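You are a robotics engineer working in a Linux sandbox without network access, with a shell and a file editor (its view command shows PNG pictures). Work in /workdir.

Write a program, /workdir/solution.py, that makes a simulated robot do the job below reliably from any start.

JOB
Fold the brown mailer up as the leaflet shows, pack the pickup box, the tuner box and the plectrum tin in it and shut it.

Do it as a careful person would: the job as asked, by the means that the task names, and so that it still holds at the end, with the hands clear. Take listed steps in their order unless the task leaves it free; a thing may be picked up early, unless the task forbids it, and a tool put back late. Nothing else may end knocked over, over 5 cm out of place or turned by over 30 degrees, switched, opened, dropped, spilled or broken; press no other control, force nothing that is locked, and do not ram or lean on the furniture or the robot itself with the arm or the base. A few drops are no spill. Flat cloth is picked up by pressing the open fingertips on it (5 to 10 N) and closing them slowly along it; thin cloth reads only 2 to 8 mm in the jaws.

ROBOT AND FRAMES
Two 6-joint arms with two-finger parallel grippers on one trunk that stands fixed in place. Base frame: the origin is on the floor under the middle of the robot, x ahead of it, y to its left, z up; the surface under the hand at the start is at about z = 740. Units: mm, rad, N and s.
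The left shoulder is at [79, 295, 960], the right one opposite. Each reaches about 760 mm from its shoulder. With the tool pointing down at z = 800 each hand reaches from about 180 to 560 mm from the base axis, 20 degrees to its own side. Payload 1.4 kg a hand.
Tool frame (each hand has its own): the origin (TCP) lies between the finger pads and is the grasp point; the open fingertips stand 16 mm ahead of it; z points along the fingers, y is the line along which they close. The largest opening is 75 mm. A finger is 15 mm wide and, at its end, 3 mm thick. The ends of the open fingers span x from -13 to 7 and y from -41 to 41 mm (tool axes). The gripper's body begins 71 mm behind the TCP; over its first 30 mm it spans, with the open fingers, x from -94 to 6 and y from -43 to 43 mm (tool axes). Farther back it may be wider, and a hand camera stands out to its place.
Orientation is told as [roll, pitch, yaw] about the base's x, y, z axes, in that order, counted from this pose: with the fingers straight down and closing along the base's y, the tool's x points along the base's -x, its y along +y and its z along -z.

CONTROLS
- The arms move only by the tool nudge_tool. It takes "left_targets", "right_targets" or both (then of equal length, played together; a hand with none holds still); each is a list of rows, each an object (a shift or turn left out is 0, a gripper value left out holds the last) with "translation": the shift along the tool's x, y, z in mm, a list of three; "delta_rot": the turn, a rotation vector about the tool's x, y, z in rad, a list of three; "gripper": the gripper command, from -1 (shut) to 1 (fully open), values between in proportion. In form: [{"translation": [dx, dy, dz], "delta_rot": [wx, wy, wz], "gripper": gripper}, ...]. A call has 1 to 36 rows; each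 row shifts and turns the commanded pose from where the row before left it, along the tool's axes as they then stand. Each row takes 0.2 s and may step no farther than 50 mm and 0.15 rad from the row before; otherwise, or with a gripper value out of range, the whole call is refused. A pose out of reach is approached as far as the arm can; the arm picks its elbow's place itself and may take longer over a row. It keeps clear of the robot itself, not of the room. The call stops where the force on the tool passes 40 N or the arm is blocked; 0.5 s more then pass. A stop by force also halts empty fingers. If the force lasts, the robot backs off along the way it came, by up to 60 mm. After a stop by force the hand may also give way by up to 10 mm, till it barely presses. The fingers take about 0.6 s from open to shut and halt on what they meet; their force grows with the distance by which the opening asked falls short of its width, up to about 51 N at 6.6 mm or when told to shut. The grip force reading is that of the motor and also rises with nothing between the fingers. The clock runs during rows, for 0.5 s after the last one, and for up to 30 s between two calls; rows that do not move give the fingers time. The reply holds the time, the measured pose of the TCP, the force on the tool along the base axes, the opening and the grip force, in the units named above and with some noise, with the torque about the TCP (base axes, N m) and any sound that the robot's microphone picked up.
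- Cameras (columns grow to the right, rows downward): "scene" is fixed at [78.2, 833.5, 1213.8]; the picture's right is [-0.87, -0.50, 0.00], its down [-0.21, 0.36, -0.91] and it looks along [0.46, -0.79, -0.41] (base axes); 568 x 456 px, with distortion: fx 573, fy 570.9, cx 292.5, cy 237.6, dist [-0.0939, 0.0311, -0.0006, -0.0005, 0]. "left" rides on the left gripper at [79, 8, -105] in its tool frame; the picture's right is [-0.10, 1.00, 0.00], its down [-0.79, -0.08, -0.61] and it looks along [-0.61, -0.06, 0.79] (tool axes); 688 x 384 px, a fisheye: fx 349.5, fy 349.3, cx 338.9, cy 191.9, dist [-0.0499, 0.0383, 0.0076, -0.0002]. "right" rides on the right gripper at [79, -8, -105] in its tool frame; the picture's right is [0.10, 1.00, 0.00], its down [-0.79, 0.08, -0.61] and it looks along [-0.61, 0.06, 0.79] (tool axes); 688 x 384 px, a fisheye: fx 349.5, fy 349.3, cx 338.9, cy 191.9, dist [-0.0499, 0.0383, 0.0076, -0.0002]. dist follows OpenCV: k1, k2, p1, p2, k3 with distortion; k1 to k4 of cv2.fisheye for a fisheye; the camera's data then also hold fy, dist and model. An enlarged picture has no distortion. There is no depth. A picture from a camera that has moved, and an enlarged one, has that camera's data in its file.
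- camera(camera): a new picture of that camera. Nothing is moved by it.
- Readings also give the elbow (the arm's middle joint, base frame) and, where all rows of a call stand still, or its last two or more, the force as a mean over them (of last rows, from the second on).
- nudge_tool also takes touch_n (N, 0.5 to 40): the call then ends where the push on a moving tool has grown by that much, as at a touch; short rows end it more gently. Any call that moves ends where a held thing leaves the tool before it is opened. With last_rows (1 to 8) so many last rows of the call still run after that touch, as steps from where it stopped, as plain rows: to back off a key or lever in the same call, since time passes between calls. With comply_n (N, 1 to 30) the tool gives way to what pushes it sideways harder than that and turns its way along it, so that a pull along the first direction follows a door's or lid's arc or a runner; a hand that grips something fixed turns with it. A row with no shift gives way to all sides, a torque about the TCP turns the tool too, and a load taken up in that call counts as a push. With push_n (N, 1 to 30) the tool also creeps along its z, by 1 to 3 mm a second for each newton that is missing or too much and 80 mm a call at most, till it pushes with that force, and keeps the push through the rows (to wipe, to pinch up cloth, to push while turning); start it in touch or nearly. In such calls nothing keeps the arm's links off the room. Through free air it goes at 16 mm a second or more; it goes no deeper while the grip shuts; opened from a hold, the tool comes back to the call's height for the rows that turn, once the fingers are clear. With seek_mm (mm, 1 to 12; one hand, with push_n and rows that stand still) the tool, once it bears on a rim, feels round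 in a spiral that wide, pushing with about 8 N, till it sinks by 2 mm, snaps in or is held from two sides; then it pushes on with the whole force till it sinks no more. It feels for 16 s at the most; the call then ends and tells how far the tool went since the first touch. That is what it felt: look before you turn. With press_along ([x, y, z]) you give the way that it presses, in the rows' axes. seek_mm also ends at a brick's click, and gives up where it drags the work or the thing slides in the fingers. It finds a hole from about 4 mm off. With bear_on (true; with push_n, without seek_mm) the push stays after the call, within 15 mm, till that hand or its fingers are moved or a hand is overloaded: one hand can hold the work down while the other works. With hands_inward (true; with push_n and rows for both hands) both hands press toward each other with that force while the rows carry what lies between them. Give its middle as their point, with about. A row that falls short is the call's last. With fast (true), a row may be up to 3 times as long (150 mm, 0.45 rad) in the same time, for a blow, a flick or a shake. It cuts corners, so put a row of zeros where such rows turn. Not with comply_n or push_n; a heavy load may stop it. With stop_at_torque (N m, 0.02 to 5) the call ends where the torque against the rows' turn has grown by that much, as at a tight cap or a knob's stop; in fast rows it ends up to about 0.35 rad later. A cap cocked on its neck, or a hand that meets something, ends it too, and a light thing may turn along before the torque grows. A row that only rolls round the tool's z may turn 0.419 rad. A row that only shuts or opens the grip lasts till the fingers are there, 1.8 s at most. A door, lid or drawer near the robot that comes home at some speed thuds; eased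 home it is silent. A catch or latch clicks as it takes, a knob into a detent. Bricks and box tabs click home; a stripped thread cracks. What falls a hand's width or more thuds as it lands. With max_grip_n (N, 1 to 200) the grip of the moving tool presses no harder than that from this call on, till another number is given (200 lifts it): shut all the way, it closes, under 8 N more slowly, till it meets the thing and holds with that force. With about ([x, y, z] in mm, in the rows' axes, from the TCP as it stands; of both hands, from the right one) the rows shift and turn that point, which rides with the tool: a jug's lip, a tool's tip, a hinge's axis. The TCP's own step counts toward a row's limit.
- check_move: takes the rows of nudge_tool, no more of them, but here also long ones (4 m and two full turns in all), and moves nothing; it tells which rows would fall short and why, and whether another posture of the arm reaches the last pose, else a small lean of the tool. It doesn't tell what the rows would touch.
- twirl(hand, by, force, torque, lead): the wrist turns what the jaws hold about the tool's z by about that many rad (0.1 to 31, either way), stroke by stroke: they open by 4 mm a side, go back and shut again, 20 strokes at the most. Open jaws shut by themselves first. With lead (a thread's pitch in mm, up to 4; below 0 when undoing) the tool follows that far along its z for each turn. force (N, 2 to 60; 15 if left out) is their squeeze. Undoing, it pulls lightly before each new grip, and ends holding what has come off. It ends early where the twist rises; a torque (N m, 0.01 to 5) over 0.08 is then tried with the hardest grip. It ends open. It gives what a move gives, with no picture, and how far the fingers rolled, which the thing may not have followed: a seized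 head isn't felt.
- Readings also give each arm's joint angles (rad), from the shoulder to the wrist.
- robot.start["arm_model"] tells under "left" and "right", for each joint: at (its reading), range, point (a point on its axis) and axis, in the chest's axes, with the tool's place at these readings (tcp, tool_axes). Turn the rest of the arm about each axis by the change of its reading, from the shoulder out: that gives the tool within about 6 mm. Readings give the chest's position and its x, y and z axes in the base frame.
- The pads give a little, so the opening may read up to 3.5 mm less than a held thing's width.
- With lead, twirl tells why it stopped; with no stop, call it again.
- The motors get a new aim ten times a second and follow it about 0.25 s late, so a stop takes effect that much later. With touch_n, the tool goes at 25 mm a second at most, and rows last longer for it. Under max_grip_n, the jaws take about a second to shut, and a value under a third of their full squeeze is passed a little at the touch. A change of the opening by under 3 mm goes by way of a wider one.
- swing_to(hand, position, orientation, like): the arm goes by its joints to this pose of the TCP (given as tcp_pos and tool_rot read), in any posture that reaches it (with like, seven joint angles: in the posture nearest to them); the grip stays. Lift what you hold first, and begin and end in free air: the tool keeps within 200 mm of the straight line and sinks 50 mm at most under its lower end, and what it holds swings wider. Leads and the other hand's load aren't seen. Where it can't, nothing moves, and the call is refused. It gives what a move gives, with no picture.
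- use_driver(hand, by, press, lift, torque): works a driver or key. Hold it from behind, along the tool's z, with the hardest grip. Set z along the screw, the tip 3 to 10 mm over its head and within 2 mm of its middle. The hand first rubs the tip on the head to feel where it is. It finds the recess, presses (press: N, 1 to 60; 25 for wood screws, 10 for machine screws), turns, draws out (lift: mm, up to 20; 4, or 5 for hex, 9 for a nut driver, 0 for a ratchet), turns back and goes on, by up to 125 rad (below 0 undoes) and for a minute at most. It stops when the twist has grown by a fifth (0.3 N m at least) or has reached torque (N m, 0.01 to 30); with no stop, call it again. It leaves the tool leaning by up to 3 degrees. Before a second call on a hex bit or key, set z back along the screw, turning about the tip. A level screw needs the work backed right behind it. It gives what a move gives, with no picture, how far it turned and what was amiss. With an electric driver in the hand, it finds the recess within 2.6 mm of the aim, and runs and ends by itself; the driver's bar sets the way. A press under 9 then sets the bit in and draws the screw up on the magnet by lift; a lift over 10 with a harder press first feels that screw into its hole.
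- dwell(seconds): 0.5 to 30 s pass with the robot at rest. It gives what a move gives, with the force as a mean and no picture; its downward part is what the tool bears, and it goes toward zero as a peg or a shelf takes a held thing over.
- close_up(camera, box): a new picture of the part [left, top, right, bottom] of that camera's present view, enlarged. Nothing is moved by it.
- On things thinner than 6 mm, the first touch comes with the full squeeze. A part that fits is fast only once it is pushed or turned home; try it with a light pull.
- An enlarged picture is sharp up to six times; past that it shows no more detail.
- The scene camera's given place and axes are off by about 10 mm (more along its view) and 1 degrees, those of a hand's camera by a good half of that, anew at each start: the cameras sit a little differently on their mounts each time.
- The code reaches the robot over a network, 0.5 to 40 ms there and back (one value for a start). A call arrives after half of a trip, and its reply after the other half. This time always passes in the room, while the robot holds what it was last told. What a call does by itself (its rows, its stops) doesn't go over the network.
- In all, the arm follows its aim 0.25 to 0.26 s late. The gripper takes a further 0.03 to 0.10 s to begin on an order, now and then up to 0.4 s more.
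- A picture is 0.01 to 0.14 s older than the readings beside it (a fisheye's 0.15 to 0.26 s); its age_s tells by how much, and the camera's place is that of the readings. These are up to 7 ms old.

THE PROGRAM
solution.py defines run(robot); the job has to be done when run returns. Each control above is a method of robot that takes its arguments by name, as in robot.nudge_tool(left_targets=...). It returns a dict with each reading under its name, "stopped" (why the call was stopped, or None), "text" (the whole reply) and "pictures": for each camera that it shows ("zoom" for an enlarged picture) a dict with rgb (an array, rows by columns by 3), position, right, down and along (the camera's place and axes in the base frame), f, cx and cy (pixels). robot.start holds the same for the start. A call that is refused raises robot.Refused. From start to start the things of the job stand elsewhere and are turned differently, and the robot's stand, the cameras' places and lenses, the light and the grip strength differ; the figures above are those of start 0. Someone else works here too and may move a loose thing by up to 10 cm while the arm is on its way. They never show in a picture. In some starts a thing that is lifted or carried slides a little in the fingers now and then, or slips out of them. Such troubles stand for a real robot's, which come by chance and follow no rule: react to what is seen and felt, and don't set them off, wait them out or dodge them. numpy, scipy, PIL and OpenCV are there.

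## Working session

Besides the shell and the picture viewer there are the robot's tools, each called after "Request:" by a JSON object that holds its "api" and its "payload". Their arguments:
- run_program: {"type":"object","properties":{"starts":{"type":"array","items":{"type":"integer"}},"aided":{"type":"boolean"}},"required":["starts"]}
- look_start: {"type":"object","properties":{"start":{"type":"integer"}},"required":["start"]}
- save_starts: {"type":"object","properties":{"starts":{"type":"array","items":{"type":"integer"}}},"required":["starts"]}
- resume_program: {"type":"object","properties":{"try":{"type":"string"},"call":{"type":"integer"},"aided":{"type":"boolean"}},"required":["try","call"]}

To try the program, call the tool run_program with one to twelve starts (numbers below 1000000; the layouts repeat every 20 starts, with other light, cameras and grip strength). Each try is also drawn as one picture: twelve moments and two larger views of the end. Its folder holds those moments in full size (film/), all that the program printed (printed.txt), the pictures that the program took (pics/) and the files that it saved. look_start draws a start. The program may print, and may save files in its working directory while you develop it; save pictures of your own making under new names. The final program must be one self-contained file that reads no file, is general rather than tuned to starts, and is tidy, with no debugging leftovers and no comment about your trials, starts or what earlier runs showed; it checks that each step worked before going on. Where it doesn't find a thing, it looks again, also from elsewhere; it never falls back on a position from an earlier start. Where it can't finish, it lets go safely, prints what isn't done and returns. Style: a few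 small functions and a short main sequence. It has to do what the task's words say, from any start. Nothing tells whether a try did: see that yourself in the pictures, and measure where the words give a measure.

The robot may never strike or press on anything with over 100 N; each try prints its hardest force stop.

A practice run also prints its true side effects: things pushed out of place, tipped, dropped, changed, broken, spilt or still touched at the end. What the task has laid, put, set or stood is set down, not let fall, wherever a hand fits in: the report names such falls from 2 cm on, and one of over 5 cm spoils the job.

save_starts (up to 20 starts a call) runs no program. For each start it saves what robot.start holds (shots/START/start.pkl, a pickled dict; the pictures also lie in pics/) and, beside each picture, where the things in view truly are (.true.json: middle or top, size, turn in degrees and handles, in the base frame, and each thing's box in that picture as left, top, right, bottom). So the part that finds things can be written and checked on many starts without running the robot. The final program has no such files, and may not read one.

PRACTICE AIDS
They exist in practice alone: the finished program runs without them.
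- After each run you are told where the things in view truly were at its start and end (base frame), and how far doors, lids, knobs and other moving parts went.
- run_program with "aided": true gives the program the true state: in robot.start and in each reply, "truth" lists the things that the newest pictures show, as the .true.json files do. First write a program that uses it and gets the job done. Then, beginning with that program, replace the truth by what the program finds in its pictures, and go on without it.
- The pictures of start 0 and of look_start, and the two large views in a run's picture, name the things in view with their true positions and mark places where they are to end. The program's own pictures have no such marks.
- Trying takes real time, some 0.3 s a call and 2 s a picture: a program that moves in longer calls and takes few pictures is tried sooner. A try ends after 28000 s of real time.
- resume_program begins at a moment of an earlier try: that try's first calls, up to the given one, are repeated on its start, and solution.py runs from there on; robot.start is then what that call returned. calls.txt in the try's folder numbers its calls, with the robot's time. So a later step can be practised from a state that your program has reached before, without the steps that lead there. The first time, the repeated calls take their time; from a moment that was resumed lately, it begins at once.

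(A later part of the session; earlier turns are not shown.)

```bash
cd /workdir && ls src dev && wc -l src/*
```

```text
dev:
__pycache__
benches.pkl
br.sh
clear.py
devlib.py
dry.py
e1.py
e10.py
e11.py
e12.py
e13.py
e14.py
e15.py
e16.py
e17.py
e18.py
e19.py
e2.py
e20.py
e21.py
e22.py
e23.py
e24.py
e25.py
e26.py
e27.py
e3.py
e4.py
e5.py
e6.py
e7.py
e8.py
e9.py
ed.py
fake.py
kin.py
last.sh
lay.pkl
lay.py
lib0.py
load.py
mk.sh
off.py
pics.py
py
rec.py
sheet.py
t1.py
t2.py
t3.py
t4.py
t5.py
thingset.pkl
vis.py

src:
a_geometry.py
b_arms.py
c_model.py
c_views.py
d_blank.py
e_fold.py
f_things.py
g_lid.py
h_handling.py
y_main.py
  107 src/a_geometry.py
  209 src/b_arms.py
   37 src/c_model.py
   74 src/c_views.py
  156 src/d_blank.py
  262 src/e_fold.py
   86 src/f_things.py
  112 src/g_lid.py
  223 src/h_handling.py
  152 src/y_main.py
 1418 total
```

```bash
cd /workdir && cat src/a_geometry.py src/b_arms.py src/c_model.py src/c_views.py
```

```text
"""Fold a roll-end mailer, pack three things in it and shut it.

Lengths are in mm and angles in degrees, but for the joints (rad).
Box axes: u toward the lid, v to the left, w up, from the table under the middle of the floor.
"""
import re

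import cv2
import numpy as np
from scipy.ndimage import distance_transform_edt
from scipy.optimize import least_squares
from scipy.spatial.transform import Rotation

TABLE = 740.0
LEFT, RIGHT = 1, -1
NAME = {LEFT: 'left', RIGHT: 'right'}
TIP = np.array([0, 0, 16.0])


class Failed(Exception):
    """A step could not be done."""


# ---------------------------------------------------------------- geometry

def vec(*values):
    return np.array(values, float)


def unit(v):
    return np.asarray(v, float) / np.linalg.norm(v)


def rotation(rotvec):
    return cv2.Rodrigues(np.asarray(rotvec, float))[0]


def rotvec(R):
    return Rotation.from_matrix(R).as_rotvec()


def turn(axis, degrees):
    return rotation(unit(axis) * np.radians(degrees))


def frame(R=np.eye(3), p=(0, 0, 0)):
    T = np.eye(4)
    T[:3, :3], T[:3, 3] = R, p
    return T


def offset(x):
    """The small move with shift x[:3] and rotation vector x[3:]."""
    return frame(rotation(x[3:6]), x[:3])


def hinge(point, axis, degrees):
    R = turn(axis, degrees)
    return frame(R, point - R @ point)


def apply(T, points):
    return np.asarray(points, float) @ T[:3, :3].T + T[:3, 3]


def inverse(T):
    return frame(T[:3, :3].T, -T[:3, :3].T @ T[:3, 3])


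def on_table(x, y, yaw):
    return frame(turn((0, 0, 1), yaw), (x, y, TABLE))


def pointing(fingers, camera):
    """Tool axes with the fingers along the first direction and the camera toward the second."""
    z = unit(fingers)
    x = unit(camera - z * np.dot(camera, z))
    return np.stack([x, np.cross(z, x), z], 1)


def tool(place, R, point=TIP):
    """The tool pose that brings a point of the tool to a place."""
    return frame(R, place - R @ point)


def backed(pose, distance):
    return pose @ frame(p=(0, 0, -distance))


def blend(A, B, share):
    R = A[:3, :3] @ rotation(share * rotvec(A[:3, :3].T @ B[:3, :3]))
    return frame(R, A[:3, 3] + share * (B[:3, 3] - A[:3, 3]))


def gap(A, B):
    """Distance and angle (rad) between two poses."""
    return np.linalg.norm(A[:3, 3] - B[:3, 3]), np.linalg.norm(rotvec(A[:3, :3].T @ B[:3, :3]))


def cos(degrees):
    return np.cos(np.radians(degrees))


def sin(degrees):
    return np.sin(np.radians(degrees))


# ---------------------------------------------------------------- arms

def hand_shape(opening):
    """Points on the two fingers, the gripper's body and its camera, in the tool's axes."""
    slices = ((16, -8, 2), (0, -20, 6.5), (-20, -35, 12), (-40, -55, 19), (-58, -97, 24))
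    finger = vec(*[(x, opening / 2 + y, z) for z, back, thick in slices for x in (4, back / 2, back) for y in (0, thick)])
    body = vec(*[(x, y, z) for x in (4, -46, -97) for y in (-43, 0, 43) for z in (-71, -90)])
    return finger, finger * (1, -1, 1), body, vec((100, 25, -105), (100, -25, -105), (-76, 0, -200))


class Arm:
    """One arm: its model, its errors (joint offsets, base, camera mount) and its present aim."""
    JOINTS = [0, 1, 3, 4, 5, 6]
    STIFFNESS = vec(80, 80, 80, 10, 10, 10) * 1000
    SPREAD = np.r_[[.012] * 3, [.04] * 3, [10] * 3, [.005] * 3, [5] * 3, [.009] * 3]

    def __init__(self, side, start):
        self.side, self.name = side, NAME[side]
        model, chest = start['arm_model'][self.name], vec(*start['chest position'])
        self.at, limits, points, axes = (np.array(model[k])[self.JOINTS] for k in ('at', 'range', 'point', 'axis'))
        self.range = (limits + [.045, -.045]).T
        self.range[0, 2] = .45
        self.points, self.axes = points + chest, axes / np.linalg.norm(axes, axis=1)[:, None]
        self.home = frame(Rotation.from_matrix(np.array(model['tool_axes']).T).as_matrix(), model['tcp'] + chest)
        self.errors = np.zeros(18)
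        self.read(start)
        self.opening = self.width
        self.relax()

    def relax(self):
        self.aim, self.sent, self.push = self.joints, np.r_[self.joints, self.opening], np.zeros(3)
        self.bearing = False

    def chain(self, joints):
        """The tool pose as the robot reckons it, and the joints' points and axes."""
        R, t, points, axes = np.eye(3), np.zeros(3), [], []
        for point, axis, angle in zip(self.points, self.axes, joints - self.at):
            points.append(R @ point + t)
            axes.append(R @ axis)
            R = R @ rotation(axis * angle)
            t = points[-1] - R @ point
        return frame(R, t) @ self.home, np.array(points), np.array(axes)

    def solve(self, T, joints, limits=(-np.inf, np.inf)):
        """The joint angles near the given ones for a reckoned pose, and the miss that is left."""
        for _ in range(40):
            now, points, axes = self.chain(joints)
            miss = np.r_[T[:3, 3] - now[:3, 3], 150 * rotvec(T[:3, :3] @ now[:3, :3].T)]
            J = np.vstack([np.cross(axes, now[:3, 3] - points).T, 150 * axes.T])
            wanted = joints + 1e-6 * np.sign(J.T @ miss)
            J *= np.clip(wanted, *limits) == wanted
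            step = np.linalg.solve(J.T @ J + (4 + np.linalg.norm(miss) * 20) * np.eye(6), J.T @ miss)
            if abs(step).max() < 3e-5:
                break
            joints = np.clip(joints + step * min(1, .4 / abs(step).max()), *limits)
        return joints, np.linalg.norm(miss)

    def base(self, errors):
        shoulder = frame(p=self.points[0])
        return shoulder @ offset(errors[6:12]) @ inverse(shoulder)

    def true_pose(self, joints, errors=None):
        errors = self.errors if errors is None else errors
        return self.base(errors) @ self.chain(joints + errors[:6])[0]

    def true_camera(self, joints, given, errors=None):
        errors = self.errors if errors is None else errors
        mount = frame(p=(79, 0, -105))
        in_tool = mount @ offset(errors[12:]) @ inverse(mount) @ inverse(self.chain(joints)[0]) @ given
        return self.true_pose(joints, errors) @ in_tool

    def joints_for(self, T, near=None):
        near = self.aim if near is None else near
        joints, miss = self.solve(inverse(self.base(self.errors)) @ T, near + self.errors[:6], self.range + self.errors[:6])
        return joints - self.errors[:6], miss

    def reaches(self, *poses):
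        joints = self.at
        for T in poses:
            joints, miss = self.joints_for(T, joints)
            if miss > 1:
                return False
        return True

    def read(self, reply):
        R = Rotation.from_euler('xyz', reply[self.name + '_tool_rot']).as_matrix() * [-1, 1, -1]
        rough = np.array(reply[self.name + '_joint angles'])[self.JOINTS]
        self.joints = self.solve(frame(R, reply[self.name + '_tcp_pos']), rough)[0]
        self.width = reply[self.name + '_grip_width']
        self.force = vec(*reply[self.name + '_ft_force'])

    @property
    def pose(self):
        return self.true_pose(self.joints)

    @property
    def goal(self):
        return self.true_pose(self.aim)

    def leg(self, waypoint):
        """Pose, force and opening before and after a waypoint."""
        before = [self.goal, self.push, self.opening]
        after = list(before)
        for part in waypoint if isinstance(waypoint, tuple) else (waypoint,):
            after[2 - np.ndim(part)] = part
        return before, after

    def head_for(self, T, push, opening):
        """Aim at a true pose; gives the joints and the opening to ask for, so that the fingertips push with a force there."""
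        self.aim, miss = self.joints_for(T)
        if miss > 2: far(self.name, T[:3, 3], miss, self.aim)
        if miss > 30 and not S.get('fake'):
            raise Failed(f'the {self.name} hand cannot reach {T[:3, 3].round()}')
        self.push, self.opening = push, opening
        pose, points, axes = self.chain(self.aim)
        give = np.cross(axes, apply(pose, TIP) - points) @ push / self.STIFFNESS
        return np.r_[np.clip(self.aim + give, *self.range), opening]

    def row(self, target):
        step = inverse(self.chain(self.sent[:6])[0]) @ self.chain(target[:6])[0]
        self.sent = target
        return {'translation': step[:3, 3].tolist(), 'delta_rot': rotvec(step[:3, :3]).tolist(),
                'gripper': float(np.clip(target[6] / 37.5 - 1, -1, 1))}


class Rig:
    """Both arms and the cameras, in true coordinates."""

    def __init__(self, robot):
        self.robot = robot
        self.arms = {side: Arm(side, robot.start) for side in NAME}
        self.reply = robot.start

    def __getitem__(self, side):
        return self.arms[side]

    def take(self, reply):
        self.reply = reply
        for arm in self.arms.values():
            arm.read(reply)

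    def move(self, paths, step=40, rest=0, free=False, **options):
        """Play paths {side: [waypoint, ...]} together.

        A waypoint is a pose, an opening, a force to push with, or a tuple of these; what it leaves out stays.
        """
        plan = []
        for k in range(max(map(len, paths.values()))):
            legs = {self[side]: self[side].leg(path[k] if k < len(path) else ()) for side, path in paths.items()}
            count = max(self.steps(a[0], b[0], step, np.linalg.norm(a[1] - b[1]) * 2) for a, b in legs.values())
            for share in np.arange(1, count + 1) / count:
                plan.append({arm: arm.head_for(blend(a[0], b[0], share), *(x + share * (y - x) for x, y in zip(a[1:], b[1:])))
                             for arm, (a, b) in legs.items()})
        done = self.play(plan + plan[-1:] * (rest + free), **options)
        for side in paths if free else ():
            self[side].sent = np.r_[self[side].joints, self[side].opening]
        return done

    def play(self, plan, **options):
        """Send a plan, a list of {arm: joints and opening}; False if a pose was out of reach."""
        for arm in plan[0]:
            arm.bearing = options.get('bear_on', False)
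        loose = [arm for arm in self.arms.values() if not arm.bearing]
        pressing = {arm: arm.sent for arm in loose if arm.push.any()}
        while plan:
            plan = self.in_rows(plan)
            rows = {arm.name + '_targets': [arm.row(entry[arm]) for entry in plan[:36]] for arm in plan[0]}
            self.take(self.robot.nudge_tool(**rows, **options))
            stop = self.reply['stopped']
            if stop and 'left the tool' in stop:
                for arm in loose:
                    arm.sent = np.r_[arm.joints, arm.opening]
                first = {**pressing, **{arm: arm.sent for arm in plan[0]}}
                plan = self.in_rows([first], 12) + [{**first, **entry} for entry in plan[int(re.search(r'row (\d+)', stop)[1]):] or plan[-1:]]
            elif stop:
                for arm in self.arms.values():
                    arm.relax()
                raise Failed(stop)
            elif 'out of reach' in self.reply['text']:
                for arm in plan[0]:
                    arm.relax()
                if S.get('strict'): raise Failed('out of reach')
                return False
            else:
                plan = plan[36:]
        return True

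    def in_rows(self, plan, step=44):
        """The plan with no step longer than a row may be."""
        rows = [{arm: arm.sent for arm in plan[0]}]
        for entry in plan:
            before = rows[-1]
            count = max(self.steps(arm.chain(before[arm][:6])[0], arm.chain(entry[arm][:6])[0], step) for arm in entry)
            rows += [{arm: before[arm] + (entry[arm] - before[arm]) * k / count for arm in entry} for k in range(1, count + 1)]
        return rows[1:]

    @staticmethod
    def steps(A, B, step, more=0):
        distance, angle = gap(A, B)
        return max(1, int(np.ceil(max((distance + more) / step, angle * 320 / min(step * 2.5, max(step, 40))))))

    def go(self, side, *path, **options):
        return self.move({side: path}, **options)

    def look(self, side):
        """A picture from a hand's camera."""
        return View(self.robot.camera(camera=NAME[side])['pictures'][NAME[side]], self[side])




# ---------------------------------------------------------------- the mailer

def mirrored(half):
    return half + [(u, -v) for u, v in half[::-1]]


def mailer_panels():
    """Each panel of the flat blank: what it hangs on, a point of its crease, the way it runs from there, and its outline."""
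    ear = [(54.5, 84.5), (54.5, 128), (58.5, 132), (101, 132), (115.5, 109), (117, 84.5)]
    panels = {'floor': (None, None, None, mirrored([(-51.5, 88), (51.5, 88)])),
              'front': ('floor', (-51.5, 0), (-1, 0), mirrored([(-119, 85), (-51.5, 85)])),
              'back': ('floor', (51.5, 0), (1, 0), mirrored([(51.5, 85), (119.3, 85)])),
              'lid': ('back', (119.3, 0), (1, 0), mirrored([(119.3, 77.1), (218.9, 77.1)])),
              'flap': ('lid', (218.9, 0), (1, 0), mirrored([(218.9, 72.3), (263, 72.3), (275, 66), (280.5, 55)]))}
    halves = {'front ear': ('front', 84.5, [(-u, v) for u, v in ear]), 'back ear': ('back', 84.5, ear),
              'outer': ('floor', 88, [(-52.5, 88), (-52.5, 156), (52.5, 156), (52.5, 88)]),
              'top': ('{} outer', 156, [(-50, 156), (-50, 163), (50, 163), (50, 156)]),
              'inner': ('{} top', 163, [(-48.3, 163), (-45.5, 229), (45.5, 229), (48.3, 163)]),
              'wing': ('lid', 77.1, [(122, 77.1), (127.5, 97), (140.5, 115), (163, 135.5), (191, 135.5), (211, 77.1)])}
    for side, name in NAME.items():
        for part, (parent, v, outline) in halves.items():
            panels[f'{name} {part}'] = parent.format(name), (0, side * v), (0, side), [(u, side * v) for u, v in outline]
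    return panels


PANELS = mailer_panels()


def folded(angles):
    """The move that takes each panel from the flat blank to its place, in the box's axes."""
    moves = {'floor': np.eye(4)}
    for name, (parent, point, way, _) in PANELS.items():
        if parent:
            moves[name] = moves[parent] @ hinge(vec(*point, 1.5), (way[1], -way[0], 0), angles.get(name, 0))
    return moves
# ---------------------------------------------------------------- pictures

class View:
    """A picture with its camera's pose and its colour maps."""

    def __init__(self, picture, arm=None):
        self.picture, self.arm = picture, arm
        axes = np.stack([picture[k] for k in ('right', 'down', 'along')], 1)
        self.pose = self.given = frame(Rotation.from_matrix(axes).as_matrix(), picture['position'])
        if arm:
            self.joints, self.hand, self.opening = arm.joints, arm.pose, arm.width
            self.pose = arm.true_camera(self.joints, self.given)
        log = np.log(cv2.GaussianBlur(picture['rgb'].astype('f4') + 4, (0, 0), .8))
        self.warmth = (log[..., 0] + log[..., 1]) / 2 - log[..., 2]
        self.redness = log[..., 0] - log[..., 1]
        self.light = log.mean(2)

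    def pixels(self, points, pose=None):
        p = self.picture
        x, y, z = np.moveaxis(apply(inverse(self.pose if pose is None else pose), points), -1, 0)
        k = p.get('dist')
        if p.get('model') == 'fisheye':
            r = np.hypot(x, y) + 1e-9
            t = np.minimum(np.arctan2(r, z), 1.4)
            scale = t * np.polyval([k[3], k[2], k[1], k[0], 1], t * t) / r
            x, y = x * scale, y * scale
        else:
            x, y = np.clip([x, y] / np.maximum(z, 1e-3), -2, 2)
            if p.get('model') == 'radial':
                r = x * x + y * y
                scale = np.polyval([k[4], k[1], k[0], 1], r)
                x, y = (x * scale + 2 * k[2] * x * y + k[3] * (r + 2 * x * x),
                        y * scale + 2 * k[3] * x * y + k[2] * (r + 2 * y * y))
        return np.stack([p['cx'] + p['f'] * x, p['cy'] + p.get('fy', p['f']) * y], -1)

    def rays(self, pixels):
        """The directions in which a hand's camera sees pixels."""
        p = self.picture
        K = vec((p['f'], 0, p['cx']), (0, p['fy'], p['cy']), (0, 0, 1))
        flat = cv2.fisheye.undistortPoints(pixels.astype(float)[:, None], K, vec(*p['dist']))[:, 0]
        rays = np.c_[flat, np.ones(len(flat))] @ self.pose[:3, :3].T
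        return rays / np.linalg.norm(rays, axis=1)[:, None]

    def clear(self):
        """Where the camera's own hand does not hide the view."""
        mask = np.ones(self.light.shape, 'u1')
        for part in hand_shape(self.opening + 3)[:3]:
            cv2.fillConvexPoly(mask, cv2.convexHull(self.pixels(apply(self.hand, part)).astype('i4')), 0)
        return cv2.erode(mask, np.ones((19, 19)))

    def tints(self):
        """Warmth and redness, counted from those of the card."""
        return self.warmth - self.arm.card[0], self.redness - self.arm.card[1]

    def sample(self, image, points, pose=None):
        """An image's values where the points show; NaN outside it."""
        px = self.pixels(points, pose).astype('f4')
        values = cv2.remap(image, px.reshape(len(px), -1, 2), None, cv2.INTER_LINEAR, borderValue=np.nan)
        return values.reshape(px.shape[:-1])

    def browns(self):
        """Warmth and light where card or wood shows, NaN elsewhere."""
        ground = grid(np.arange(230, 520, 4), np.arange(-200, 240, 4), TABLE)
        warmth, redness = self.sample(self.warmth, ground), self.sample(self.redness, ground)
        brown = warmth > np.nanpercentile(warmth, 85) - .35
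        mask = (abs(self.warmth - np.median(warmth[brown]) - .04) < .22) & (abs(self.redness - np.median(redness[brown])) < .12)
        mask = cv2.erode(mask.astype('u1'), np.ones((5, 5))) > 0
        return [np.where(mask, image, np.nan).astype('f4') for image in (self.warmth, self.light)]


def grid(xs, ys, z):
    return np.stack(np.meshgrid(xs, ys, z, indexing='ij'), -1)[:, :, 0].astype(float)
```

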